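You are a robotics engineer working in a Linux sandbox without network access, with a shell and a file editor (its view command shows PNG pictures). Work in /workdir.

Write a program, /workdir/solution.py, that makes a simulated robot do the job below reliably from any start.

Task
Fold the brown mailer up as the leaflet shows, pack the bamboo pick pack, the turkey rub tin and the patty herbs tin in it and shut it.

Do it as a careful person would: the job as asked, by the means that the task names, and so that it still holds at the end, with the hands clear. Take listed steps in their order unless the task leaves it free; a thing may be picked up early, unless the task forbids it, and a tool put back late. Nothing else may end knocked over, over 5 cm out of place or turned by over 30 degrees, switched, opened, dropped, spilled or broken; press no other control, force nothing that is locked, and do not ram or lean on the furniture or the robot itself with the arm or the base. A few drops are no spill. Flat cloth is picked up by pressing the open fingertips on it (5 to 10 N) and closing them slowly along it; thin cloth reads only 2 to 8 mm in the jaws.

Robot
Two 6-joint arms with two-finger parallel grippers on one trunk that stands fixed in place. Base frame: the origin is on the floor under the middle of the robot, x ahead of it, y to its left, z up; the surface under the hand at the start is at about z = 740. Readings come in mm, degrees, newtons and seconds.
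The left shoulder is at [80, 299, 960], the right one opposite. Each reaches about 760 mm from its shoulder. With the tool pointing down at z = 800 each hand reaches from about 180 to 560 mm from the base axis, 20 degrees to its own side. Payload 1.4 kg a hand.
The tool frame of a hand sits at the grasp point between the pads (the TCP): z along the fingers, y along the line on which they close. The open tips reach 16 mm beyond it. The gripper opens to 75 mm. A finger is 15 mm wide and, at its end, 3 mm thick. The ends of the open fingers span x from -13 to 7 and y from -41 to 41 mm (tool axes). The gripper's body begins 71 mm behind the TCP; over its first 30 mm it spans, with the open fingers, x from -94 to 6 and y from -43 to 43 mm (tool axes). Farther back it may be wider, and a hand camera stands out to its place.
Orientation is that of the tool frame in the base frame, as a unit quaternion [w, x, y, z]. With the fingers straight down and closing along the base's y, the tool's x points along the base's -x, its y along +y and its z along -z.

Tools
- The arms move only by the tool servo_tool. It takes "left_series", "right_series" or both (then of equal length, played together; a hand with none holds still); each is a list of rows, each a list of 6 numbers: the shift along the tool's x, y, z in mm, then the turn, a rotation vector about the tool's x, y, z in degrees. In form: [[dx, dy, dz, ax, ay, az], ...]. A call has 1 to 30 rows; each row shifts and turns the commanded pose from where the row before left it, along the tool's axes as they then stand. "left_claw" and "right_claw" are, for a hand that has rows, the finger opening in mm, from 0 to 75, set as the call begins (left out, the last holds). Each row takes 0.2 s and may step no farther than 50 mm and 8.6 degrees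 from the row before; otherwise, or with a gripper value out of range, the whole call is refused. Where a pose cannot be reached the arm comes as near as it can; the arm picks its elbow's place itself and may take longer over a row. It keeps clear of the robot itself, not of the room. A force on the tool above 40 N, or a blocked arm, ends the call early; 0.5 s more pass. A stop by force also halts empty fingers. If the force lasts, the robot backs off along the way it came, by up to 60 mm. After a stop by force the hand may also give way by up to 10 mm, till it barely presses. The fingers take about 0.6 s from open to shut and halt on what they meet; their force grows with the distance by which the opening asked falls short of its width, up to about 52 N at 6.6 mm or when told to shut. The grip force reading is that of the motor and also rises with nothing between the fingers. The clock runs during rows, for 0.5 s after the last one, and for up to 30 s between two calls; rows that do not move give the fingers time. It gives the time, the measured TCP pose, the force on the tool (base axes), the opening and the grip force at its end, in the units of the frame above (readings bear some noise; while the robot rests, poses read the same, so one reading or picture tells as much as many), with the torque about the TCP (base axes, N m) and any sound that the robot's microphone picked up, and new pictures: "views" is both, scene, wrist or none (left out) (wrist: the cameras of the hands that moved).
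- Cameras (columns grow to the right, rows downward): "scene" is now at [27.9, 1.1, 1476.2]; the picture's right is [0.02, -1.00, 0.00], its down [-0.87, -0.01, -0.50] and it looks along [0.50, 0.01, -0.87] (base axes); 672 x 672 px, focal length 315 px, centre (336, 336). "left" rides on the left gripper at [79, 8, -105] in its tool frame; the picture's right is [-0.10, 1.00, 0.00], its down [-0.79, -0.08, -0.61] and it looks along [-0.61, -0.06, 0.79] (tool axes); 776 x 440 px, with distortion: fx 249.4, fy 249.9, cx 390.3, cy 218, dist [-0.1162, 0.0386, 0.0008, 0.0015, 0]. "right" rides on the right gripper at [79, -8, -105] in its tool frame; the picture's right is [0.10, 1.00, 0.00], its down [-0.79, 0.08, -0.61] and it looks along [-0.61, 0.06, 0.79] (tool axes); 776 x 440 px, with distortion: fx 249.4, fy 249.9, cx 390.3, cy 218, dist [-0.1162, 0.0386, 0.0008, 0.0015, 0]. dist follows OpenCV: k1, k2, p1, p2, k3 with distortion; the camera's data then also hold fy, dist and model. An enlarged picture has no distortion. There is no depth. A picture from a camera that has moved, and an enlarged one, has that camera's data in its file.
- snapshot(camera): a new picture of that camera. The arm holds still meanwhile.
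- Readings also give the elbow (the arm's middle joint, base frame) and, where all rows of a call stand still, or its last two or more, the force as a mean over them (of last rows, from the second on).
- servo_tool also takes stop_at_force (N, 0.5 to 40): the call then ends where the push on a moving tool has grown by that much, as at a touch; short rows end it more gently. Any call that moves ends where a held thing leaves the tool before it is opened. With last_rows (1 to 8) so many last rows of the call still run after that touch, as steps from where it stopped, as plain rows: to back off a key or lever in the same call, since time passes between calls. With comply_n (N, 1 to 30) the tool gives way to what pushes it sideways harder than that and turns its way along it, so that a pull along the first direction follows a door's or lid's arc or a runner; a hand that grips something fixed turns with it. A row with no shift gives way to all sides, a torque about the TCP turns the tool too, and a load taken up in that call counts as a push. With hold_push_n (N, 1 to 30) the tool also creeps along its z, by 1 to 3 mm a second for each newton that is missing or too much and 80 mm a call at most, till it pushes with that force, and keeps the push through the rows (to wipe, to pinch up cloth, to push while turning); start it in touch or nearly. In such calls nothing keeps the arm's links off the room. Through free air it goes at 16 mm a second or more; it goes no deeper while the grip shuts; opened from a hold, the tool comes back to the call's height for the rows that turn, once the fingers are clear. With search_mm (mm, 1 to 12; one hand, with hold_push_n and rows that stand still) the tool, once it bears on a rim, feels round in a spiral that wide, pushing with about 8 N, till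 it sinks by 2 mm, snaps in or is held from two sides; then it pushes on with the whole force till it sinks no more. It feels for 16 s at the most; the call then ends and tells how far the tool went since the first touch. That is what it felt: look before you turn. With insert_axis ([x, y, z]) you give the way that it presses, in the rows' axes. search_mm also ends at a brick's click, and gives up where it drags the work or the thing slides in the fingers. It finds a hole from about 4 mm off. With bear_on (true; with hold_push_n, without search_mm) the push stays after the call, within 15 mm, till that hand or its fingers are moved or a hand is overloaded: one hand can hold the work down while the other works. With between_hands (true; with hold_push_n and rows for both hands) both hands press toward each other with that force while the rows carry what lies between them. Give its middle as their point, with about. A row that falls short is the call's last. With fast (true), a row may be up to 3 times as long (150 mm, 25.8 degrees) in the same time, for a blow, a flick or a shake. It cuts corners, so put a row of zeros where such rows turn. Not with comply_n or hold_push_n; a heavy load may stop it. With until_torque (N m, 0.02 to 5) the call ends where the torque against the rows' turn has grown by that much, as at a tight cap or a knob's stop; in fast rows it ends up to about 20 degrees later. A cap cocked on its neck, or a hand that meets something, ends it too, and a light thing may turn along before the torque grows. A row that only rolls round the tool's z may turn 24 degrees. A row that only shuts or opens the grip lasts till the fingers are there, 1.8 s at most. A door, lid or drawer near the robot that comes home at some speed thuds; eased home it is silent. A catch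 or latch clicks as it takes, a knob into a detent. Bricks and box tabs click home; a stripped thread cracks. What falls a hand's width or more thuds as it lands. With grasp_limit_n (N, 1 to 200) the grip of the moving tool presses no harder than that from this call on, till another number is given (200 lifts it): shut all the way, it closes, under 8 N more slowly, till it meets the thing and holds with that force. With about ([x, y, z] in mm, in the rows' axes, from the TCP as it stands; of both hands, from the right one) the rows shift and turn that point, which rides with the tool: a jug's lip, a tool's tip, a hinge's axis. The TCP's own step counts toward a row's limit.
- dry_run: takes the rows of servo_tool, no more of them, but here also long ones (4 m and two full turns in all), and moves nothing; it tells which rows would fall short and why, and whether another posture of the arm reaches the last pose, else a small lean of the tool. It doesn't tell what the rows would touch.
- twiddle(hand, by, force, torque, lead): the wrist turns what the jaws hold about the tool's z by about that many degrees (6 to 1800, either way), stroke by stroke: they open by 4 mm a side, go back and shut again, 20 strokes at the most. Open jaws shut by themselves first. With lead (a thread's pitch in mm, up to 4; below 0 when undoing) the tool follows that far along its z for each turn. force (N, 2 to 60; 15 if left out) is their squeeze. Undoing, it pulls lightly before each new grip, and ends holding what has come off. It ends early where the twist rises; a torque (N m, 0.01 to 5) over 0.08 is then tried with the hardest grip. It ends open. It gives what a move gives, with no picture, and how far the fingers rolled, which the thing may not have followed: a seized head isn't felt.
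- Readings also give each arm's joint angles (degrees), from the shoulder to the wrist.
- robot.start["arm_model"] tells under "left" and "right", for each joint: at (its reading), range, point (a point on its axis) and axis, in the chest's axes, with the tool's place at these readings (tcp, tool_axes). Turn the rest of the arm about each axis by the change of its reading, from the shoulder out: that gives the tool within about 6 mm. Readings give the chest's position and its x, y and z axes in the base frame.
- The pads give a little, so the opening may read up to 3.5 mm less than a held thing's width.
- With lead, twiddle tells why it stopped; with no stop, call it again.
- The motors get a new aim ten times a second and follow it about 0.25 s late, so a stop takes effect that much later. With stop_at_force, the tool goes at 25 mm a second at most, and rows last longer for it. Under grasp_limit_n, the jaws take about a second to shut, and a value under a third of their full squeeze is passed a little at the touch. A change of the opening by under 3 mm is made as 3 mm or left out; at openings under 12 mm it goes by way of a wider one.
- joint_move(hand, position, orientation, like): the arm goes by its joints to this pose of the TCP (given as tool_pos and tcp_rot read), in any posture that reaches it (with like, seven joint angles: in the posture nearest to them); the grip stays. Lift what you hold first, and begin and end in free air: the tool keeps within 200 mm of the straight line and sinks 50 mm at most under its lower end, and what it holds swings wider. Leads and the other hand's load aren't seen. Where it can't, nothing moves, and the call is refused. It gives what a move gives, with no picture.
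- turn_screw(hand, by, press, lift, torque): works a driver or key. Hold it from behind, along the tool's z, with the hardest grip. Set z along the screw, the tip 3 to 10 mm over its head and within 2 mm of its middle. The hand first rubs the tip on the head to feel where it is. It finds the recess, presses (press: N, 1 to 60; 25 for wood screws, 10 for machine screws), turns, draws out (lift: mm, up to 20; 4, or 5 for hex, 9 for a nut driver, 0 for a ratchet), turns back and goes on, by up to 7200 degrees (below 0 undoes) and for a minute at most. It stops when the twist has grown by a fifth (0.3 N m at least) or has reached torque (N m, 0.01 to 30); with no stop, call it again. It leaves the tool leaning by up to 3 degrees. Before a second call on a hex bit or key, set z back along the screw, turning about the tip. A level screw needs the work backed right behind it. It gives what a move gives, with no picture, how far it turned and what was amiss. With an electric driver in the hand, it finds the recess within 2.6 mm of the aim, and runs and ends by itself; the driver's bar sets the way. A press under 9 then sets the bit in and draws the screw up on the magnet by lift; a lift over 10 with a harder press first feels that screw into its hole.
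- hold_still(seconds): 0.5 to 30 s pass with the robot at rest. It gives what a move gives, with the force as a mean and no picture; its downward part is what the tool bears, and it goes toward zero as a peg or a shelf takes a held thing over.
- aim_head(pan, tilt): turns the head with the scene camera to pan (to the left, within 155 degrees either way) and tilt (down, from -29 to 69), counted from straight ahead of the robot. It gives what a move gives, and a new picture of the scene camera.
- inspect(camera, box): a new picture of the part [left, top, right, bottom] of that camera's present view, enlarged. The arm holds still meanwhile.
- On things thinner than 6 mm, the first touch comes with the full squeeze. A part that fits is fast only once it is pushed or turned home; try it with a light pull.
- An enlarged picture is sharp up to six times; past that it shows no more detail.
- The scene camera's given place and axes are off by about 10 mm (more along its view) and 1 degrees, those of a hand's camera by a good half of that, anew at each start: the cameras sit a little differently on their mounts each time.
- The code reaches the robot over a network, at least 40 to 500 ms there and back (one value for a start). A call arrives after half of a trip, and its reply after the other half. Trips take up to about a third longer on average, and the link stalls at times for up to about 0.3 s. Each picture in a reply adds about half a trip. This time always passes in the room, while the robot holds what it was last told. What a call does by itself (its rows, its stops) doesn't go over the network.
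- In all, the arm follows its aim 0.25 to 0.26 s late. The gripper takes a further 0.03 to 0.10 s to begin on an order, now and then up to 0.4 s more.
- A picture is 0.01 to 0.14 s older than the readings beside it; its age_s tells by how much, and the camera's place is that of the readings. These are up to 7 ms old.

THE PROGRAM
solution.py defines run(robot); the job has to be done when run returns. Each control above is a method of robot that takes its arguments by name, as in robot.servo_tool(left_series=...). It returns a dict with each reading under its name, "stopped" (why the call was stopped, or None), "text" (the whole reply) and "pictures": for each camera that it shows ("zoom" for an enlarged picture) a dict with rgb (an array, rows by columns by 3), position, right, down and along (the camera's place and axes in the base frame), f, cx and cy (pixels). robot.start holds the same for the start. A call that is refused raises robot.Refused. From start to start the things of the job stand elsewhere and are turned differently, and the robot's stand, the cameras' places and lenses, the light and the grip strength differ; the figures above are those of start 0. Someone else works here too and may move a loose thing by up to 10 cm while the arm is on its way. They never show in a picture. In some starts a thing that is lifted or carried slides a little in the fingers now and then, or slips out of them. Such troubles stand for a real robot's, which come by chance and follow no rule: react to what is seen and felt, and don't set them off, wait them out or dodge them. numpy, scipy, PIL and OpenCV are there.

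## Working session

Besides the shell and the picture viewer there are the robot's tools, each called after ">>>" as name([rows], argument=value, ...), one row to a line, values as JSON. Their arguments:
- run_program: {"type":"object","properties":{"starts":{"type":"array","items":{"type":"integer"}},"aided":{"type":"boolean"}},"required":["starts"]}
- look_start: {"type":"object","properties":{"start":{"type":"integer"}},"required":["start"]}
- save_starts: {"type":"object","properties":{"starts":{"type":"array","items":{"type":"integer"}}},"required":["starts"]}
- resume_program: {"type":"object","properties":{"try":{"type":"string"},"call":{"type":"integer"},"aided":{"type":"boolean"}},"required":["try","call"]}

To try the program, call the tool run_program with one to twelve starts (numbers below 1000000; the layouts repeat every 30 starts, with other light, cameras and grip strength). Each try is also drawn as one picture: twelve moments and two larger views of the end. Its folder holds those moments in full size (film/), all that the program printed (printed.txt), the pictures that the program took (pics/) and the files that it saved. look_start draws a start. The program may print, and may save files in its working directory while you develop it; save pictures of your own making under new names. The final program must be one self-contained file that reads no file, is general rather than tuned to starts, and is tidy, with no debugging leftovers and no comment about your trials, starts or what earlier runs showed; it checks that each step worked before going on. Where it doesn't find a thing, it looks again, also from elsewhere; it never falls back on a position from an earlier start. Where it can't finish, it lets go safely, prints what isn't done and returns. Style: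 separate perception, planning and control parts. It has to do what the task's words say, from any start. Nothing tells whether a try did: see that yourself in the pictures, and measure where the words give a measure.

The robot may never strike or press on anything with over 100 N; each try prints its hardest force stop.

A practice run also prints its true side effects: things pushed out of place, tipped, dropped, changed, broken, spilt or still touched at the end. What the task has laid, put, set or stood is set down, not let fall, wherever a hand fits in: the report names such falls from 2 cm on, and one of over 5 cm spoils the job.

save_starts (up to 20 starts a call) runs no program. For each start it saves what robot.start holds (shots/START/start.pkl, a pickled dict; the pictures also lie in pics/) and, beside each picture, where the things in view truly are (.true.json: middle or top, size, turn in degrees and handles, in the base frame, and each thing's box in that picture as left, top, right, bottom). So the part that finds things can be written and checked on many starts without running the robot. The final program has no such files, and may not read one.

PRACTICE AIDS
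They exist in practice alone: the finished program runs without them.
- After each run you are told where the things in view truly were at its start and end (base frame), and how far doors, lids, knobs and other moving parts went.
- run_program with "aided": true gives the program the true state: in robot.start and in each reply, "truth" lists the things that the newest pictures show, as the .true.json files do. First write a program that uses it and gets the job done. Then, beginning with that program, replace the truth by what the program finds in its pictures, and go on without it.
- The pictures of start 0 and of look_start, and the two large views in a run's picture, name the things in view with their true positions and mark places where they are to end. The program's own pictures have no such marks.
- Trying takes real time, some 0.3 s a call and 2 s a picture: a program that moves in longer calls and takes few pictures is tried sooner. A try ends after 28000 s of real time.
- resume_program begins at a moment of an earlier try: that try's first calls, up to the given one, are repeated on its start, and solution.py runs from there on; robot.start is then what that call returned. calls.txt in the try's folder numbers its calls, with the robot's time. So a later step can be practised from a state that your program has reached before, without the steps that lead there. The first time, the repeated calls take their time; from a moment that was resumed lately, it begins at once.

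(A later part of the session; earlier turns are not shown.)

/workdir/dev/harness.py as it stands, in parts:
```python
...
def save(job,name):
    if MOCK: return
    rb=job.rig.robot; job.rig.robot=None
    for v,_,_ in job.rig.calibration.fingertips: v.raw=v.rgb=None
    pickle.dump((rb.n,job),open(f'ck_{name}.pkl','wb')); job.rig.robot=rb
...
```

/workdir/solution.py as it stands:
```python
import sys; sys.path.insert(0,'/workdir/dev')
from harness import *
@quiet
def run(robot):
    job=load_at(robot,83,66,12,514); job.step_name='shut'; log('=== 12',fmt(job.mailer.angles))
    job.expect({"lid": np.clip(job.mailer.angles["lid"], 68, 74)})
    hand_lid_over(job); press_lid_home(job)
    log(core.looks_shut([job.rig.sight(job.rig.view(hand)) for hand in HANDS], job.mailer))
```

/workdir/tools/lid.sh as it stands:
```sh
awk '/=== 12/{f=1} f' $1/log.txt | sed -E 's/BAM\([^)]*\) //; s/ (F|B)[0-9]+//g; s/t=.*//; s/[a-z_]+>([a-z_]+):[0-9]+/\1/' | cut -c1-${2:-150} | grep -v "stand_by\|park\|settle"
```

```bash
cd /workdir && sh tools/lid.sh runs/084_start66 150 | sed -E 's/ ?w[+-](88|89|90|91)//g'; python3 tools/unused.py; cp dev/core.py solution.py; cp dev/core.py old/solution_v3.py; rm -rf old/src_v3; cp -r src old/src_v3
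```

```text
=== 12 L72 T126 be+90 be-90 fe+90 fe-90 o+89 o-89 r+80 r-80 i+99 i-99 w+96
515 hand_lid_over:2589  l<2,1,1|-0,-0,-0|0.0> [459,-5,-101] TUR(38,-18,13) PAT(-37,-19,13) T118 L73 w+93
516 hand_lid_over:2590  l<-0,-1,1|0,-0,-3|0.0> [459,-5,-101] TUR(38,-18,13) PAT(-37,-19,13) T117 L73 w+93
517 let_go  r<-1,-0,2|-0,1,-1|37.5> 
518 let_go  r<-0,1,3|-1,1,-1|41.4> [460,-5,-101] TUR(38,-19,13) PAT(-37,-20,13) T117 L73 w+93
519 let_go  r<-0,-1,-0|-0,0,-1|41.4> [459,-6,-101] TUR(38,-18,13) PAT(-37,-19,13) L73 T102 w+93
521 press_lid_home:2645  l<-3,-6,-2|1,1,-12|0.0> [455,-2,-100] TUR(39,-19,13) PAT(-37,-20,13) L91 T88 w+93
522 press_lid_home:2647  l<-1,-0,-2|-0,-0,1|0.0> [455,-2,-100] TUR(39,-19,13) PAT(-36,-20,13) L91 T88
526 LOOK press_lid_home:2649 [444.4  -0.5] -99.6  L92 T90 w+96 | off 8 a0.90  
  rivals [161, 84, 65, 10, -3]
True
never given apart lever 123
never given outline_samples spacing 546
unused local __init__ name
longest line 130 lines 2719
[]
```

>>> run_program(starts=[72,73,74,75,76,77,78,79,80,81])

```text
start 72: the program ran to its end; ended at 722 s after 536 calls; force stops 0; side effects: none; picture: runs/085_start72/film.png
truly, at the start (base frame, mm): brown mailer middle [464.0, -2.0, 741.0], turned -179.0 degrees; bamboo pick pack middle [341.0, -354.0, 749.0], turned -152.0 degrees; brown mailer inside top [464.0, -6.0, 743.0], turned -179.0 degrees; turkey rub tin middle [325.0, 204.0, 750.0], turned -71.0 degrees; patty herbs tin middle [409.0, 239.0, 750.0], turned 83.0 degrees; brown mailer right back ear middle [346.0, -91.0, 741.0], turned to 0.0 degrees (shut 90.0, open 0.0); brown mailer right front ear middle [342.0, 82.0, 741.0], turned to -0.0 degrees (shut 90.0, open 0.0); brown mailer right lid wing middle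 [357.0, -179.0, 741.0], turned to 0.0 degrees (shut 90.0, open 0.0); brown mailer right wall top middle [299.0, -5.0, 741.0], turned to 0.0 degrees (shut 90.0, open 0.0); brown mailer right outer wall middle [334.0, -5.0, 741.0], turned to -0.0 degrees (shut 90.0, open 0.0); brown mailer right inner wall middle [265.0, -6.0, 741.0], turned to 0.0 degrees (shut 90.0, open 0.0); brown mailer front wall middle [462.0, 86.0, 741.0], turned to 0.0 degrees (shut 90.0, open 0.0); brown mailer back wall middle [466.0, -90.0, 741.0], turned to -0.0 degrees (shut 90.0, open 0.0); brown mailer lid middle [468.0, -176.0, 741.0], turned to -0.0 degrees (shut 90.0, open 0.0); brown mailer tuck flap middle [469.0, -259.0, 741.0], turned to -0.0 degrees (shut 90.0, open 0.0); brown mailer left lid wing middle [578.0, -174.0, 741.0], turned to 0.0 degrees (shut 90.0, open 0.0)
truly, at the end (base frame, mm): brown mailer right wall top middle [423.0, -100.0, 805.0], turned to 79.4 degrees (shut 90.0, open 0.0); brown mailer left wall top middle [449.0, 89.0, 805.0], turned to 81.0 degrees (shut 90.0, open 0.0); brown mailer right outer wall middle [423.0, -103.0, 773.0], turned to 89.7 degrees (shut 90.0, open 0.0); brown mailer right inner wall middle [424.0, -96.0, 775.0], turned to 99.8 degrees (shut 90.0, open 0.0); brown mailer right lid wing middle [425.0, -92.0, 779.0], turned to 89.1 degrees (shut 90.0, open 0.0); brown mailer left outer wall middle [449.0, 92.0, 773.0], turned to 89.6 degrees (shut 90.0, open 0.0); brown mailer left inner wall middle [448.0, 85.0, 775.0], turned to 98.3 degrees (shut 90.0, open 0.0); brown mailer left lid wing middle [449.0, 81.0, 779.0], turned to 89.1 degrees (shut 90.0, open 0.0); brown mailer front wall middle [380.0, 2.0, 773.0], turned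 to 89.2 degrees (shut 90.0, open 0.0)
truly, parts that move: brown mailer right back ear turns from 90 (shut) to 0 (open) degrees: 0 at the start, -49.3 to 157.2 on the way, 89.5 at the end; brown mailer right front ear turns from 90 (shut) to 0 (open) degrees: -0 at the start, -0 to 160.7 on the way, 89.5 at the end; brown mailer right lid wing turns from 90 (shut) to 0 (open) degrees: 0 at the start, 0 to 158.1 on the way, 89.1 at the end; brown mailer right wall top turns from 90 (shut) to 0 (open) degrees: 0 at the start, 0 to 90.3 on the way, 79.4 at the end; brown mailer right outer wall turns from 90 (shut) to 0 (open) degrees: -0 at the start, -0 to 90.4 on the way, 89.7 at the end; brown mailer right inner wall turns from 90 (shut) to 0 (open) degrees: 0 at the start, 0 to 111.7 on the way, 99.8 at the end; brown mailer front wall turns from 90 (shut) to 0 (open) degrees: 0 at the start, 0 to 91.2 on the way, 89.2 at the end; brown mailer back wall turns from 90 (shut) to 0 (open) degrees: -0 at the start, -0 to 154.1 on the way, 91.2 at the end
The mailer is folded, packed and shut.

start 73: the program ran to its end; ended at 946 s after 525 calls; force stops 0; side effects: none; picture: runs/085_start73/film.png
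truly, at the start (base frame, mm): brown mailer middle [385.0, 28.0, 741.0], turned -110.0 degrees; bamboo pick pack middle [477.0, -376.0, 749.0], turned -66.0 degrees; brown mailer inside top [389.0, 27.0, 743.0], turned -110.0 degrees; turkey rub tin middle [453.0, 363.0, 750.0], turned 59.0 degrees; patty herbs tin middle [554.0, 234.0, 750.0], turned 90.0 degrees; brown mailer right outer wall middle [342.0, -94.0, 741.0], turned to -0.0 degrees (shut 90.0, open 0.0); brown mailer right wall top middle [330.0, -127.0, 741.0], turned to 0.0 degrees (shut 90.0, open 0.0); brown mailer right inner wall middle [319.0, -160.0, 741.0], turned to 0.0 degrees (shut 90.0, open 0.0); brown mailer right front ear middle [263.0, -56.0, 741.0], turned to -0.0 degrees (shut 90.0, open 0.0); brown mailer right back ear middle [427.0, -114.0, 741.0], turned to 0.0 degrees (shut 90.0, open 0.0); brown mailer left front ear middle [344.0, 170.0, 741.0], turned to -0.0 degrees (shut 90.0, open 0.0); brown mailer front wall middle [302.0, 57.0, 741.0], turned to 0.0 degrees (shut 90.0, open 0.0); brown mailer back wall middle [468.0, -1.0, 741.0], turned to -0.0 degrees (shut 90.0, open 0.0); brown mailer left outer wall middle [429.0, 151.0, 741.0], turned to -0.0 degrees (shut 90.0, open 0.0); brown mailer left wall top middle [440.0, 183.0, 741.0], turned to 0.0 degrees (shut 90.0, open 0.0); brown mailer right lid wing middle [513.0, -134.0, 741.0], turned to 0.0 degrees (shut 90.0, open 0.0)
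truly, at the end (base frame, mm): brown mailer right wall top middle [429.0, -92.0, 805.0], turned to 80.9 degrees (shut 90.0, open 0.0); brown mailer left wall top middle [448.0, 97.0, 805.0], turned to 81.0 degrees (shut 90.0, open 0.0); brown mailer right outer wall middle [428.0, -95.0, 773.0], turned to 89.6 degrees (shut 90.0, open 0.0); brown mailer right inner wall middle [429.0, -88.0, 775.0], turned to 98.3 degrees (shut 90.0, open 0.0); brown mailer right lid wing middle [431.0, -84.0, 779.0], turned to 89.8 degrees (shut 90.0, open 0.0); brown mailer left outer wall middle [448.0, 101.0, 773.0], turned to 89.6 degrees (shut 90.0, open 0.0); brown mailer left inner wall middle [447.0, 94.0, 775.0], turned to 98.3 degrees (shut 90.0, open 0.0); brown mailer left lid wing middle [448.0, 89.0, 779.0], turned to 89.3 degrees (shut 90.0, open 0.0); brown mailer front wall middle [382.0, 8.0, 773.0], turned to 89.2 degrees (shut 90.0, open 0.0)
truly, parts that move: brown mailer right outer wall turns from 90 (shut) to 0 (open) degrees: -0 at the start, -0 to 90.4 on the way, 89.6 at the end; brown mailer right wall top turns from 90 (shut) to 0 (open) degrees: 0 at the start, 0 to 98.1 on the way, 80.9 at the end; brown mailer right inner wall turns from 90 (shut) to 0 (open) degrees: 0 at the start, 0 to 103.5 on the way, 98.3 at the end; brown mailer right front ear turns from 90 (shut) to 0 (open) degrees: -0 at the start, -0 to 160.1 on the way, 89.5 at the end; brown mailer right back ear turns from 90 (shut) to 0 (open) degrees: 0 at the start, -50.1 to 161.3 on the way, 89.5 at the end; brown mailer left front ear turns from 90 (shut) to 0 (open) degrees: -0 at the start, -0 to 165.1 on the way, 89.5 at the end; brown mailer front wall turns from 90 (shut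) to 0 (open) degrees: 0 at the start, 0 to 91.2 on the way, 89.2 at the end; brown mailer back wall turns from 90 (shut) to 0 (open) degrees: -0 at the start, -0 to 154.2 on the way, 91.2 at the end
The mailer is folded, packed and shut.

start 74: the program ran to its end; ended at 757 s after 529 calls; force stops 0; side effects: none; picture: runs/085_start74/film.png
truly, at the start (base frame, mm): brown mailer middle [439.0, 76.0, 741.0], turned -91.0 degrees; bamboo pick pack middle [556.0, -266.0, 749.0], turned -41.0 degrees; brown mailer inside top [443.0, 76.0, 743.0], turned -91.0 degrees; turkey rub tin middle [604.0, 272.0, 750.0], turned 77.0 degrees; patty herbs tin middle [692.0, 356.0, 750.0], turned 65.0 degrees; brown mailer right front ear middle [350.0, -42.0, 741.0], turned to -0.0 degrees (shut 90.0, open 0.0); brown mailer right wall top middle [435.0, -89.0, 741.0], turned to 0.0 degrees (shut 90.0, open 0.0); brown mailer left front ear middle [356.0, 198.0, 741.0], turned to -0.0 degrees (shut 90.0, open 0.0); brown mailer right outer wall middle [436.0, -54.0, 741.0], turned to -0.0 degrees (shut 90.0, open 0.0); brown mailer right inner wall middle [434.0, -123.0, 741.0], turned to 0.0 degrees (shut 90.0, open 0.0); brown mailer left outer wall middle [443.0, 206.0, 741.0], turned to -0.0 degrees (shut 90.0, open 0.0); brown mailer left wall top middle [443.0, 241.0, 741.0], turned to 0.0 degrees (shut 90.0, open 0.0); brown mailer left inner wall middle [444.0, 275.0, 741.0], turned to 0.0 degrees (shut 90.0, open 0.0); brown mailer front wall middle [352.0, 78.0, 741.0], turned to -0.0 degrees (shut 90.0, open 0.0); brown mailer right back ear middle [523.0, -46.0, 741.0], turned to 0.0 degrees (shut 90.0, open 0.0); brown mailer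 left back ear middle [529.0, 194.0, 741.0], turned to 0.0 degrees (shut 90.0, open 0.0)
truly, at the end (base frame, mm): brown mailer right wall top middle [448.0, -88.0, 805.0], turned to 80.1 degrees (shut 90.0, open 0.0); brown mailer left wall top middle [471.0, 101.0, 805.0], turned to 80.3 degrees (shut 90.0, open 0.0); brown mailer right outer wall middle [448.0, -91.0, 773.0], turned to 89.6 degrees (shut 90.0, open 0.0); brown mailer right inner wall middle [449.0, -84.0, 775.0], turned to 99.2 degrees (shut 90.0, open 0.0); brown mailer right lid wing middle [450.0, -80.0, 779.0], turned to 89.1 degrees (shut 90.0, open 0.0); brown mailer left outer wall middle [472.0, 105.0, 773.0], turned to 89.6 degrees (shut 90.0, open 0.0); brown mailer left inner wall middle [471.0, 98.0, 775.0], turned to 99.0 degrees (shut 90.0, open 0.0); brown mailer left lid wing middle [471.0, 91.0, 779.0], turned to 93.9 degrees (shut 90.0, open 0.0)
truly, parts that move: brown mailer right front ear turns from 90 (shut) to 0 (open) degrees: -0 at the start, -0 to 160.7 on the way, 89.5 at the end; brown mailer right wall top turns from 90 (shut) to 0 (open) degrees: 0 at the start, 0 to 89.5 on the way, 80.1 at the end; brown mailer left front ear turns from 90 (shut) to 0 (open) degrees: -0 at the start, -0 to 170.3 on the way, 89.5 at the end; brown mailer right outer wall turns from 90 (shut) to 0 (open) degrees: -0 at the start, -0 to 90.4 on the way, 89.6 at the end; brown mailer right inner wall turns from 90 (shut) to 0 (open) degrees: 0 at the start, 0 to 111.1 on the way, 99.2 at the end; brown mailer left outer wall turns from 90 (shut) to 0 (open) degrees: -0 at the start, -0 to 90.4 on the way, 89.6 at the end; brown mailer left wall top turns from 90 (shut) to 0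 (open) degrees: 0 at the start, 0 to 98.1 on the way, 80.3 at the end; brown mailer left inner wall turns from 90 (shut) to 0 (open) degrees: 0 at the start, 0 to 108.8 on the way, 99 at the end
The mailer is folded, packed and shut.

start 75: the program ran to its end; ended at 808 s after 535 calls; force stops 0; side effects: none; picture: runs/085_start75/film.png
truly, at the start (base frame, mm): brown mailer middle [563.0, 113.0, 741.0], turned 66.0 degrees; bamboo pick pack middle [607.0, -293.0, 749.0], turned -132.0 degrees; brown mailer inside top [559.0, 114.0, 743.0], turned 66.0 degrees; turkey rub tin middle [342.0, 398.0, 750.0], turned -35.0 degrees; patty herbs tin middle [482.0, 458.0, 750.0], turned -72.0 degrees; brown mailer tuck flap middle [328.0, 218.0, 741.0], turned to -0.0 degrees (shut 90.0, open 0.0); brown mailer right lid wing middle [449.0, 285.0, 741.0], turned to 0.0 degrees (shut 90.0, open 0.0); brown mailer lid middle [404.0, 184.0, 741.0], turned to -0.0 degrees (shut 90.0, open 0.0); brown mailer left lid wing middle [358.0, 84.0, 741.0], turned to 0.0 degrees (shut 90.0, open 0.0); brown mailer left back ear middle [434.0, 39.0, 741.0], turned to 0.0 degrees (shut 90.0, open 0.0); brown mailer right back ear middle [533.0, 258.0, 741.0], turned to 0.0 degrees (shut 90.0, open 0.0); brown mailer back wall middle [482.0, 149.0, 741.0], turned to -0.0 degrees (shut 90.0, open 0.0); brown mailer left inner wall middle [481.0, -69.0, 741.0], turned to 0.0 degrees (shut 90.0, open 0.0); brown mailer left wall top middle [495.0, -38.0, 741.0], turned to 0.0 degrees (shut 90.0, open 0.0); brown mailer left outer wall middle [509.0, -6.0, 741.0], turned to -0.0 degrees (shut 90.0, open 0.0); brown mailer right outer wall middle [616.0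, 231.0, 741.0], turned to -0.0 degrees (shut 90.0, open 0.0)
truly, at the end (base frame, mm): brown mailer right wall top middle [420.0, -91.0, 805.0], turned to 80.6 degrees (shut 90.0, open 0.0); brown mailer left wall top middle [445.0, 98.0, 805.0], turned to 81.7 degrees (shut 90.0, open 0.0); brown mailer right outer wall middle [420.0, -94.0, 773.0], turned to 89.6 degrees (shut 90.0, open 0.0); brown mailer right inner wall middle [421.0, -87.0, 775.0], turned to 98.7 degrees (shut 90.0, open 0.0); brown mailer left outer wall middle [446.0, 101.0, 773.0], turned to 89.6 degrees (shut 90.0, open 0.0); brown mailer right lid wing middle [422.0, -82.0, 779.0], turned to 92.7 degrees (shut 90.0, open 0.0); brown mailer left inner wall middle [445.0, 94.0, 775.0], turned to 97.6 degrees (shut 90.0, open 0.0); brown mailer left lid wing middle [445.0, 88.0, 779.0], turned to 94.2 degrees (shut 90.0, open 0.0); brown mailer front wall middle [376.0, 11.0, 773.0], turned to 89.2 degrees (shut 90.0, open 0.0); brown mailer tuck flap middle [379.0, 11.0, 772.0], turned to 88.4 degrees (shut 90.0, open 0.0)
truly, parts that move: brown mailer tuck flap turns from 90 (shut) to 0 (open) degrees: -0 at the start, -2.8 to 137.5 on the way, 88.4 at the end; brown mailer right lid wing turns from 90 (shut) to 0 (open) degrees: 0 at the start, 0 to 165.6 on the way, 92.7 at the end; brown mailer lid turns from 90 (shut) to 0 (open) degrees: -0 at the start, -33.3 to 91.2 on the way, 91.2 at the end; brown mailer left lid wing turns from 90 (shut) to 0 (open) degrees: 0 at the start, -17 to 160.3 on the way, 94.2 at the end; brown mailer left back ear turns from 90 (shut) to 0 (open) degrees: 0 at the start, -50.3 to 158.4 on the way, 89.5 at the end; brown mailer right back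 ear turns from 90 (shut) to 0 (open) degrees: 0 at the start, -50.3 to 160.7 on the way, 89.5 at the end; brown mailer back wall turns from 90 (shut) to 0 (open) degrees: -0 at the start, -0 to 154.3 on the way, 91.2 at the end; brown mailer left inner wall turns from 90 (shut) to 0 (open) degrees: 0 at the start, 0 to 108.1 on the way, 97.6 at the end
The mailer is folded, packed and shut.

start 76: the program ran to its end; ended at 997 s after 559 calls; force stops 0; side effects: none; picture: runs/085_start76/film.png
truly, at the start (base frame, mm): brown mailer middle [481.0, -11.0, 741.0], turned 70.0 degrees; bamboo pick pack middle [376.0, -341.0, 749.0], turned -5.0 degrees; brown mailer inside top [478.0, -10.0, 743.0], turned 70.0 degrees; turkey rub tin middle [532.0, 299.0, 750.0], turned 93.0 degrees; patty herbs tin middle [439.0, 298.0, 750.0], turned -61.0 degrees; brown mailer left lid wing middle [280.0, -57.0, 741.0], turned to 0.0 degrees (shut 90.0, open 0.0); brown mailer left back ear middle [360.0, -95.0, 741.0], turned to 0.0 degrees (shut 90.0, open 0.0); brown mailer lid middle [317.0, 47.0, 741.0], turned to -0.0 degrees (shut 90.0, open 0.0); brown mailer tuck flap middle [239.0, 75.0, 741.0], turned to -0.0 degrees (shut 90.0, open 0.0); brown mailer back wall middle [398.0, 18.0, 741.0], turned to -0.0 degrees (shut 90.0, open 0.0); brown mailer left outer wall middle [438.0, -134.0, 741.0], turned to -0.0 degrees (shut 90.0, open 0.0); brown mailer left wall top middle [426.0, -167.0, 741.0], turned to 0.0 degrees (shut 90.0, open 0.0); brown mailer left inner wall middle [415.0, -199.0, 741.0], turned to 0.0 degrees (shut 90.0, open 0.0); brown mailer right lid wing middle [354.0, 151.0, 741.0], turned to 0.0 degrees (shut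 90.0, open 0.0); brown mailer right back ear middle [440.0, 131.0, 741.0], turned to 0.0 degrees (shut 90.0, open 0.0); brown mailer left front ear middle [523.0, -154.0, 741.0], turned to -0.0 degrees (shut 90.0, open 0.0)
truly, at the end (base frame, mm): brown mailer right wall top middle [385.0, -99.0, 805.0], turned to 80.5 degrees (shut 90.0, open 0.0); brown mailer right outer wall middle [385.0, -102.0, 773.0], turned to 89.6 degrees (shut 90.0, open 0.0); brown mailer right inner wall middle [386.0, -95.0, 775.0], turned to 98.7 degrees (shut 90.0, open 0.0); brown mailer right lid wing middle [387.0, -91.0, 779.0], turned to 89.9 degrees (shut 90.0, open 0.0); brown mailer left wall top middle [416.0, 89.0, 805.0], turned to 80.0 degrees (shut 90.0, open 0.0); brown mailer left outer wall middle [417.0, 92.0, 773.0], turned to 89.6 degrees (shut 90.0, open 0.0); brown mailer left inner wall middle [416.0, 85.0, 775.0], turned to 99.2 degrees (shut 90.0, open 0.0); brown mailer left lid wing middle [416.0, 81.0, 779.0], turned to 89.6 degrees (shut 90.0, open 0.0); brown mailer front wall middle [345.0, 4.0, 773.0], turned to 89.2 degrees (shut 90.0, open 0.0)
truly, parts that move: brown mailer left lid wing turns from 90 (shut) to 0 (open) degrees: 0 at the start, -15.8 to 160.9 on the way, 89.6 at the end; brown mailer left back ear turns from 90 (shut) to 0 (open) degrees: 0 at the start, -51.7 to 157.6 on the way, 89.5 at the end; brown mailer lid turns from 90 (shut) to 0 (open) degrees: -0 at the start, -33.9 to 91.2 on the way, 91.2 at the end; brown mailer tuck flap turns from 90 (shut) to 0 (open) degrees: -0 at the start, -2.1 to 144.4 on the way, 88.4 at the end; brown mailer back wall turns from 90 (shut) to 0 (open) degrees: -0 at the start, -0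 to 154.8 on the way, 91.2 at the end; brown mailer left outer wall turns from 90 (shut) to 0 (open) degrees: -0 at the start, -0 to 90.4 on the way, 89.6 at the end; brown mailer left wall top turns from 90 (shut) to 0 (open) degrees: 0 at the start, 0 to 92.8 on the way, 80 at the end; brown mailer left inner wall turns from 90 (shut) to 0 (open) degrees: 0 at the start, 0 to 110.3 on the way, 99.2 at the end
The mailer is folded, packed and shut.

start 77: the program ran to its end; ended at 700 s after 516 calls; force stops 0; side effects: none; picture: runs/085_start77/film.png
truly, at the start (base frame, mm): brown mailer middle [362.0, -54.0, 741.0], turned -97.0 degrees; bamboo pick pack middle [608.0, -318.0, 749.0], turned -103.0 degrees; brown mailer inside top [366.0, -55.0, 743.0], turned -97.0 degrees; turkey rub tin middle [369.0, 287.0, 750.0], turned 47.0 degrees; patty herbs tin middle [592.0, 135.0, 750.0], turned 168.0 degrees; brown mailer left front ear middle [291.0, 76.0, 741.0], turned to -0.0 degrees (shut 90.0, open 0.0); brown mailer left inner wall middle [387.0, 143.0, 741.0], turned to 0.0 degrees (shut 90.0, open 0.0); brown mailer right front ear middle [261.0, -162.0, 741.0], turned to -0.0 degrees (shut 90.0, open 0.0); brown mailer left wall top middle [383.0, 109.0, 741.0], turned to 0.0 degrees (shut 90.0, open 0.0); brown mailer right outer wall middle [345.0, -183.0, 741.0], turned to -0.0 degrees (shut 90.0, open 0.0); brown mailer left outer wall middle [378.0, 75.0, 741.0], turned to -0.0 degrees (shut 90.0, open 0.0); brown mailer right wall top middle [341.0, -218.0, 741.0], turned to 0.0 degrees (shut 90.0, open 0.0); brown mailer front wall middle [275.0, -43.0, 741.0], turned to 0.0 degrees (shut 90.0, open 0.0);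 brown mailer right inner wall middle [337.0, -252.0, 741.0], turned to 0.0 degrees (shut 90.0, open 0.0); brown mailer right back ear middle [433.0, -184.0, 741.0], turned to 0.0 degrees (shut 90.0, open 0.0); brown mailer back wall middle [449.0, -66.0, 741.0], turned to -0.0 degrees (shut 90.0, open 0.0)
truly, at the end (base frame, mm): brown mailer right wall top middle [423.0, -102.0, 805.0], turned to 80.4 degrees (shut 90.0, open 0.0); brown mailer right outer wall middle [422.0, -106.0, 773.0], turned to 89.6 degrees (shut 90.0, open 0.0); brown mailer left wall top middle [447.0, 87.0, 805.0], turned to 80.2 degrees (shut 90.0, open 0.0); brown mailer right inner wall middle [423.0, -98.0, 775.0], turned to 98.9 degrees (shut 90.0, open 0.0); brown mailer right lid wing middle [425.0, -95.0, 779.0], turned to 89.1 degrees (shut 90.0, open 0.0); brown mailer left outer wall middle [447.0, 90.0, 773.0], turned to 89.6 degrees (shut 90.0, open 0.0); brown mailer left inner wall middle [447.0, 83.0, 775.0], turned to 99.1 degrees (shut 90.0, open 0.0); brown mailer left lid wing middle [447.0, 79.0, 779.0], turned to 89.1 degrees (shut 90.0, open 0.0)
truly, parts that move: brown mailer left front ear turns from 90 (shut) to 0 (open) degrees: -0 at the start, -0 to 167.1 on the way, 89.5 at the end; brown mailer left inner wall turns from 90 (shut) to 0 (open) degrees: 0 at the start, 0 to 110.7 on the way, 99.1 at the end; brown mailer right front ear turns from 90 (shut) to 0 (open) degrees: -0 at the start, -0 to 164.5 on the way, 89.5 at the end; brown mailer left wall top turns from 90 (shut) to 0 (open) degrees: 0 at the start, 0 to 98 on the way, 80.2 at the end; brown mailer right outer wall turns from 90 (shut) to 0 (open) degrees: -0 at the start, -0 to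 90.4 on the way, 89.6 at the end; brown mailer left outer wall turns from 90 (shut) to 0 (open) degrees: -0 at the start, -0 to 90.4 on the way, 89.6 at the end; brown mailer right wall top turns from 90 (shut) to 0 (open) degrees: 0 at the start, 0 to 93.4 on the way, 80.4 at the end; brown mailer front wall turns from 90 (shut) to 0 (open) degrees: 0 at the start, 0 to 91 on the way, 89.2 at the end
The mailer is folded, packed and shut.

start 78: the program ran to its end; ended at 782 s after 515 calls; force stops 0; side effects: none; picture: runs/085_start78/film.png
truly, at the start (base frame, mm): brown mailer middle [412.0, -51.0, 741.0], turned -102.0 degrees; bamboo pick pack middle [558.0, -295.0, 749.0], turned 140.0 degrees; brown mailer inside top [416.0, -52.0, 743.0], turned -102.0 degrees; turkey rub tin middle [410.0, 274.0, 750.0], turned -125.0 degrees; patty herbs tin middle [602.0, 376.0, 750.0], turned -101.0 degrees; brown mailer right outer wall middle [385.0, -178.0, 741.0], turned to -0.0 degrees (shut 90.0, open 0.0); brown mailer right wall top middle [378.0, -212.0, 741.0], turned to 0.0 degrees (shut 90.0, open 0.0); brown mailer left front ear middle [352.0, 84.0, 741.0], turned to -0.0 degrees (shut 90.0, open 0.0); brown mailer right front ear middle [303.0, -151.0, 741.0], turned to -0.0 degrees (shut 90.0, open 0.0); brown mailer right inner wall middle [371.0, -246.0, 741.0], turned to 0.0 degrees (shut 90.0, open 0.0); brown mailer right back ear middle [472.0, -186.0, 741.0], turned to 0.0 degrees (shut 90.0, open 0.0); brown mailer front wall middle [326.0, -33.0, 741.0], turned to 0.0 degrees (shut 90.0, open 0.0); brown mailer left wall top middle [446.0, 110.0, 741.0], turned to 0.0 degrees (shut 90.0, open 0.0); brown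 mailer left outer wall middle [439.0, 76.0, 741.0], turned to -0.0 degrees (shut 90.0, open 0.0); brown mailer left inner wall middle [453.0, 144.0, 741.0], turned to 0.0 degrees (shut 90.0, open 0.0); brown mailer back wall middle [498.0, -69.0, 741.0], turned to -0.0 degrees (shut 90.0, open 0.0)
truly, at the end (base frame, mm): brown mailer right wall top middle [443.0, -96.0, 805.0], turned to 80.8 degrees (shut 90.0, open 0.0); brown mailer right outer wall middle [442.0, -99.0, 773.0], turned to 89.6 degrees (shut 90.0, open 0.0); brown mailer right inner wall middle [443.0, -92.0, 775.0], turned to 98.4 degrees (shut 90.0, open 0.0); brown mailer right lid wing middle [445.0, -88.0, 779.0], turned to 89.9 degrees (shut 90.0, open 0.0); brown mailer left wall top middle [473.0, 92.0, 805.0], turned to 80.4 degrees (shut 90.0, open 0.0); brown mailer left outer wall middle [474.0, 96.0, 773.0], turned to 89.6 degrees (shut 90.0, open 0.0); brown mailer left inner wall middle [473.0, 89.0, 775.0], turned to 98.9 degrees (shut 90.0, open 0.0); brown mailer left lid wing middle [473.0, 85.0, 779.0], turned to 89.1 degrees (shut 90.0, open 0.0)
truly, parts that move: brown mailer right outer wall turns from 90 (shut) to 0 (open) degrees: -0 at the start, -0 to 90.4 on the way, 89.6 at the end; brown mailer right wall top turns from 90 (shut) to 0 (open) degrees: 0 at the start, 0 to 90.7 on the way, 80.8 at the end; brown mailer left front ear turns from 90 (shut) to 0 (open) degrees: -0 at the start, -0 to 164.8 on the way, 89.5 at the end; brown mailer right front ear turns from 90 (shut) to 0 (open) degrees: -0 at the start, -0 to 164.5 on the way, 89.5 at the end; brown mailer right inner wall turns from 90 (shut) to 0 (open) degrees: 0 at the start, 0 to 110.7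 on the way, 98.4 at the end; brown mailer right back ear turns from 90 (shut) to 0 (open) degrees: 0 at the start, -44.6 to 157.5 on the way, 89.5 at the end; brown mailer front wall turns from 90 (shut) to 0 (open) degrees: 0 at the start, 0 to 90.6 on the way, 89.2 at the end; brown mailer left wall top turns from 90 (shut) to 0 (open) degrees: 0 at the start, 0 to 98.1 on the way, 80.4 at the end
The mailer is folded, packed and shut.

start 79: the program ran to its end; ended at 817 s after 518 calls; force stops 0; side effects: none; picture: runs/085_start79/film.png
truly, at the start (base frame, mm): brown mailer middle [420.0, 49.0, 741.0], turned -86.0 degrees; bamboo pick pack middle [640.0, -199.0, 749.0], turned -79.0 degrees; brown mailer inside top [424.0, 49.0, 743.0], turned -86.0 degrees; turkey rub tin middle [336.0, 340.0, 750.0], turned -32.0 degrees; patty herbs tin middle [570.0, 288.0, 750.0], turned -11.0 degrees; brown mailer right front ear middle [342.0, -77.0, 741.0], turned to -0.0 degrees (shut 90.0, open 0.0); brown mailer left front ear middle [326.0, 162.0, 741.0], turned to -0.0 degrees (shut 90.0, open 0.0); brown mailer right outer wall middle [430.0, -81.0, 741.0], turned to -0.0 degrees (shut 90.0, open 0.0); brown mailer left inner wall middle [407.0, 247.0, 741.0], turned to 0.0 degrees (shut 90.0, open 0.0); brown mailer right wall top middle [432.0, -116.0, 741.0], turned to 0.0 degrees (shut 90.0, open 0.0); brown mailer left wall top middle [409.0, 213.0, 741.0], turned to 0.0 degrees (shut 90.0, open 0.0); brown mailer right inner wall middle [434.0, -150.0, 741.0], turned to 0.0 degrees (shut 90.0, open 0.0); brown mailer front wall middle [333.0, 43.0, 741.0], turned to 0.0 degrees (shut 90.0, open 0.0); brown mailer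 left outer wall middle [411.0, 178.0, 741.0], turned to -0.0 degrees (shut 90.0, open 0.0); brown mailer right back ear middle [515.0, -65.0, 741.0], turned to 0.0 degrees (shut 90.0, open 0.0); brown mailer left back ear middle [499.0, 174.0, 741.0], turned to 0.0 degrees (shut 90.0, open 0.0)
truly, at the end (base frame, mm): brown mailer right wall top middle [428.0, -101.0, 805.0], turned to 80.2 degrees (shut 90.0, open 0.0); brown mailer right outer wall middle [428.0, -104.0, 773.0], turned to 89.6 degrees (shut 90.0, open 0.0); brown mailer right inner wall middle [429.0, -97.0, 775.0], turned to 99.0 degrees (shut 90.0, open 0.0); brown mailer left wall top middle [449.0, 88.0, 805.0], turned to 80.6 degrees (shut 90.0, open 0.0); brown mailer right lid wing middle [430.0, -93.0, 779.0], turned to 89.1 degrees (shut 90.0, open 0.0); brown mailer left outer wall middle [450.0, 91.0, 773.0], turned to 89.6 degrees (shut 90.0, open 0.0); brown mailer left inner wall middle [449.0, 84.0, 775.0], turned to 98.7 degrees (shut 90.0, open 0.0); brown mailer left lid wing middle [449.0, 80.0, 779.0], turned to 90.2 degrees (shut 90.0, open 0.0)
truly, parts that move: brown mailer right front ear turns from 90 (shut) to 0 (open) degrees: -0 at the start, -0 to 159.5 on the way, 89.5 at the end; brown mailer left front ear turns from 90 (shut) to 0 (open) degrees: -0 at the start, -0 to 163.4 on the way, 89.5 at the end; brown mailer right outer wall turns from 90 (shut) to 0 (open) degrees: -0 at the start, -0 to 90.4 on the way, 89.6 at the end; brown mailer left inner wall turns from 90 (shut) to 0 (open) degrees: 0 at the start, 0 to 108.1 on the way, 98.7 at the end; brown mailer right wall top turns from 90 (shut) to 0 (open) degrees: 0 at the start, 0 to 97.2 on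 the way, 80.2 at the end; brown mailer left wall top turns from 90 (shut) to 0 (open) degrees: 0 at the start, 0 to 98.4 on the way, 80.6 at the end; brown mailer right inner wall turns from 90 (shut) to 0 (open) degrees: 0 at the start, 0 to 104.7 on the way, 99 at the end; brown mailer front wall turns from 90 (shut) to 0 (open) degrees: 0 at the start, 0 to 90.9 on the way, 89.2 at the end
The mailer is folded, packed and shut.

start 80: the program ran to its end; ended at 755 s after 530 calls; force stops 0; side effects: none; picture: runs/085_start80/film.png
truly, at the start (base frame, mm): brown mailer middle [478.0, -98.0, 741.0], turned -116.0 degrees; bamboo pick pack middle [547.0, -414.0, 749.0], turned 171.0 degrees; brown mailer inside top [482.0, -100.0, 743.0], turned -116.0 degrees; turkey rub tin middle [549.0, 235.0, 750.0], turned -22.0 degrees; patty herbs tin middle [443.0, 159.0, 750.0], turned 159.0 degrees; brown mailer right front ear middle [348.0, -167.0, 741.0], turned to -0.0 degrees (shut 90.0, open 0.0); brown mailer right outer wall middle [421.0, -214.0, 741.0], turned to -0.0 degrees (shut 90.0, open 0.0); brown mailer right wall top middle [405.0, -246.0, 741.0], turned to 0.0 degrees (shut 90.0, open 0.0); brown mailer right inner wall middle [390.0, -276.0, 741.0], turned to 0.0 degrees (shut 90.0, open 0.0); brown mailer front wall middle [400.0, -59.0, 741.0], turned to 0.0 degrees (shut 90.0, open 0.0); brown mailer left front ear middle [454.0, 48.0, 741.0], turned to -0.0 degrees (shut 90.0, open 0.0); brown mailer right back ear middle [503.0, -244.0, 741.0], turned to 0.0 degrees (shut 90.0, open 0.0); brown mailer back wall middle [557.0, -137.0, 741.0], turned to -0.0 degrees (shut 90.0, open 0.0); brown mailer left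 outer wall middle [536.0, 19.0, 741.0], turned to -0.0 degrees (shut 90.0, open 0.0); brown mailer left wall top middle [552.0, 50.0, 741.0], turned to 0.0 degrees (shut 90.0, open 0.0); brown mailer left inner wall middle [567.0, 80.0, 741.0], turned to 0.0 degrees (shut 90.0, open 0.0)
truly, at the end (base frame, mm): brown mailer right wall top middle [423.0, -108.0, 805.0], turned to 80.3 degrees (shut 90.0, open 0.0); brown mailer right outer wall middle [423.0, -111.0, 773.0], turned to 89.6 degrees (shut 90.0, open 0.0); brown mailer left wall top middle [451.0, 81.0, 805.0], turned to 79.9 degrees (shut 90.0, open 0.0); brown mailer right inner wall middle [424.0, -104.0, 775.0], turned to 99.0 degrees (shut 90.0, open 0.0); brown mailer right lid wing middle [425.0, -100.0, 779.0], turned to 89.7 degrees (shut 90.0, open 0.0); brown mailer left outer wall middle [451.0, 84.0, 773.0], turned to 89.6 degrees (shut 90.0, open 0.0); brown mailer left inner wall middle [450.0, 77.0, 775.0], turned to 99.4 degrees (shut 90.0, open 0.0); brown mailer left lid wing middle [451.0, 73.0, 779.0], turned to 89.1 degrees (shut 90.0, open 0.0)
truly, parts that move: brown mailer right front ear turns from 90 (shut) to 0 (open) degrees: -0 at the start, -0 to 160.6 on the way, 89.5 at the end; brown mailer right outer wall turns from 90 (shut) to 0 (open) degrees: -0 at the start, -0 to 90.4 on the way, 89.6 at the end; brown mailer right wall top turns from 90 (shut) to 0 (open) degrees: 0 at the start, 0 to 97.7 on the way, 80.3 at the end; brown mailer right inner wall turns from 90 (shut) to 0 (open) degrees: 0 at the start, 0 to 107.1 on the way, 99 at the end; brown mailer front wall turns from 90 (shut) to 0 (open) degrees: 0 at the start, 0 to 91.2 on the way, 89.2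 at the end; brown mailer left front ear turns from 90 (shut) to 0 (open) degrees: -0 at the start, -0 to 165.3 on the way, 89.5 at the end; brown mailer right back ear turns from 90 (shut) to 0 (open) degrees: 0 at the start, -50.6 to 160.8 on the way, 89.5 at the end; brown mailer back wall turns from 90 (shut) to 0 (open) degrees: -0 at the start, -0 to 154.6 on the way, 91.2 at the end
The mailer is folded, packed and shut.

start 81: the program ran to its end; ended at 913 s after 578 calls; force stops 0; side effects: none; picture: runs/085_start81/film.png
truly, at the start (base frame, mm): brown mailer middle [404.0, -71.0, 741.0], turned -58.0 degrees; bamboo pick pack middle [298.0, -325.0, 749.0], turned -160.0 degrees; brown mailer inside top [407.0, -68.0, 743.0], turned -58.0 degrees; turkey rub tin middle [560.0, 331.0, 750.0], turned -73.0 degrees; patty herbs tin middle [413.0, 246.0, 750.0], turned 133.0 degrees; brown mailer front wall middle [329.0, -117.0, 741.0], turned to 0.0 degrees (shut 90.0, open 0.0); brown mailer left front ear middle [267.0, -14.0, 741.0], turned to -0.0 degrees (shut 90.0, open 0.0); brown mailer right front ear middle [393.0, -218.0, 741.0], turned to -0.0 degrees (shut 90.0, open 0.0); brown mailer left inner wall middle [299.0, 99.0, 741.0], turned to 0.0 degrees (shut 90.0, open 0.0); brown mailer left outer wall middle [336.0, 40.0, 741.0], turned to -0.0 degrees (shut 90.0, open 0.0); brown mailer left wall top middle [317.0, 70.0, 741.0], turned to 0.0 degrees (shut 90.0, open 0.0); brown mailer right outer wall middle [472.0, -181.0, 741.0], turned to -0.0 degrees (shut 90.0, open 0.0); brown mailer back wall middle [479.0, -24.0, 741.0], turned to -0.0 degrees (shut 90.0, open 0.0); brown mailer left back ear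 middle [415.0, 77.0, 741.0], turned to 0.0 degrees (shut 90.0, open 0.0); brown mailer right wall top middle [490.0, -211.0, 741.0], turned to 0.0 degrees (shut 90.0, open 0.0); brown mailer right back ear middle [540.0, -127.0, 741.0], turned to 0.0 degrees (shut 90.0, open 0.0)
truly, at the end (base frame, mm): brown mailer right wall top middle [426.0, -101.0, 805.0], turned to 80.7 degrees (shut 90.0, open 0.0); brown mailer right outer wall middle [425.0, -104.0, 773.0], turned to 89.6 degrees (shut 90.0, open 0.0); brown mailer right inner wall middle [426.0, -97.0, 775.0], turned to 98.5 degrees (shut 90.0, open 0.0); brown mailer left wall top middle [451.0, 88.0, 805.0], turned to 80.2 degrees (shut 90.0, open 0.0); brown mailer right lid wing middle [428.0, -91.0, 779.0], turned to 94.3 degrees (shut 90.0, open 0.0); brown mailer left outer wall middle [452.0, 91.0, 773.0], turned to 89.6 degrees (shut 90.0, open 0.0); brown mailer left inner wall middle [451.0, 84.0, 775.0], turned to 99.1 degrees (shut 90.0, open 0.0); brown mailer left lid wing middle [451.0, 80.0, 779.0], turned to 89.1 degrees (shut 90.0, open 0.0)
truly, parts that move: brown mailer front wall turns from 90 (shut) to 0 (open) degrees: 0 at the start, 0 to 91 on the way, 89.2 at the end; brown mailer left front ear turns from 90 (shut) to 0 (open) degrees: -0 at the start, -0 to 163.6 on the way, 89.5 at the end; brown mailer right front ear turns from 90 (shut) to 0 (open) degrees: -0 at the start, -0 to 164 on the way, 89.5 at the end; brown mailer left inner wall turns from 90 (shut) to 0 (open) degrees: 0 at the start, 0 to 109.2 on the way, 99.1 at the end; brown mailer left outer wall turns from 90 (shut) to 0 (open) degrees: -0 at the start, -0 to 90.4 on the way, 89.6 at the end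; brown mailer left wall top turns from 90 (shut) to 0 (open) degrees: 0 at the start, 0 to 98 on the way, 80.2 at the end; brown mailer right outer wall turns from 90 (shut) to 0 (open) degrees: -0 at the start, -0 to 90.4 on the way, 89.6 at the end; brown mailer back wall turns from 90 (shut) to 0 (open) degrees: -0 at the start, -0 to 152.4 on the way, 91.2 at the end
Trying to pack the bamboo pick pack: a move was cut short (stopped in row 9 (right hand): the held thing left the tool; the commanded pose is now the measured one)
The mailer is folded, packed and shut.
```

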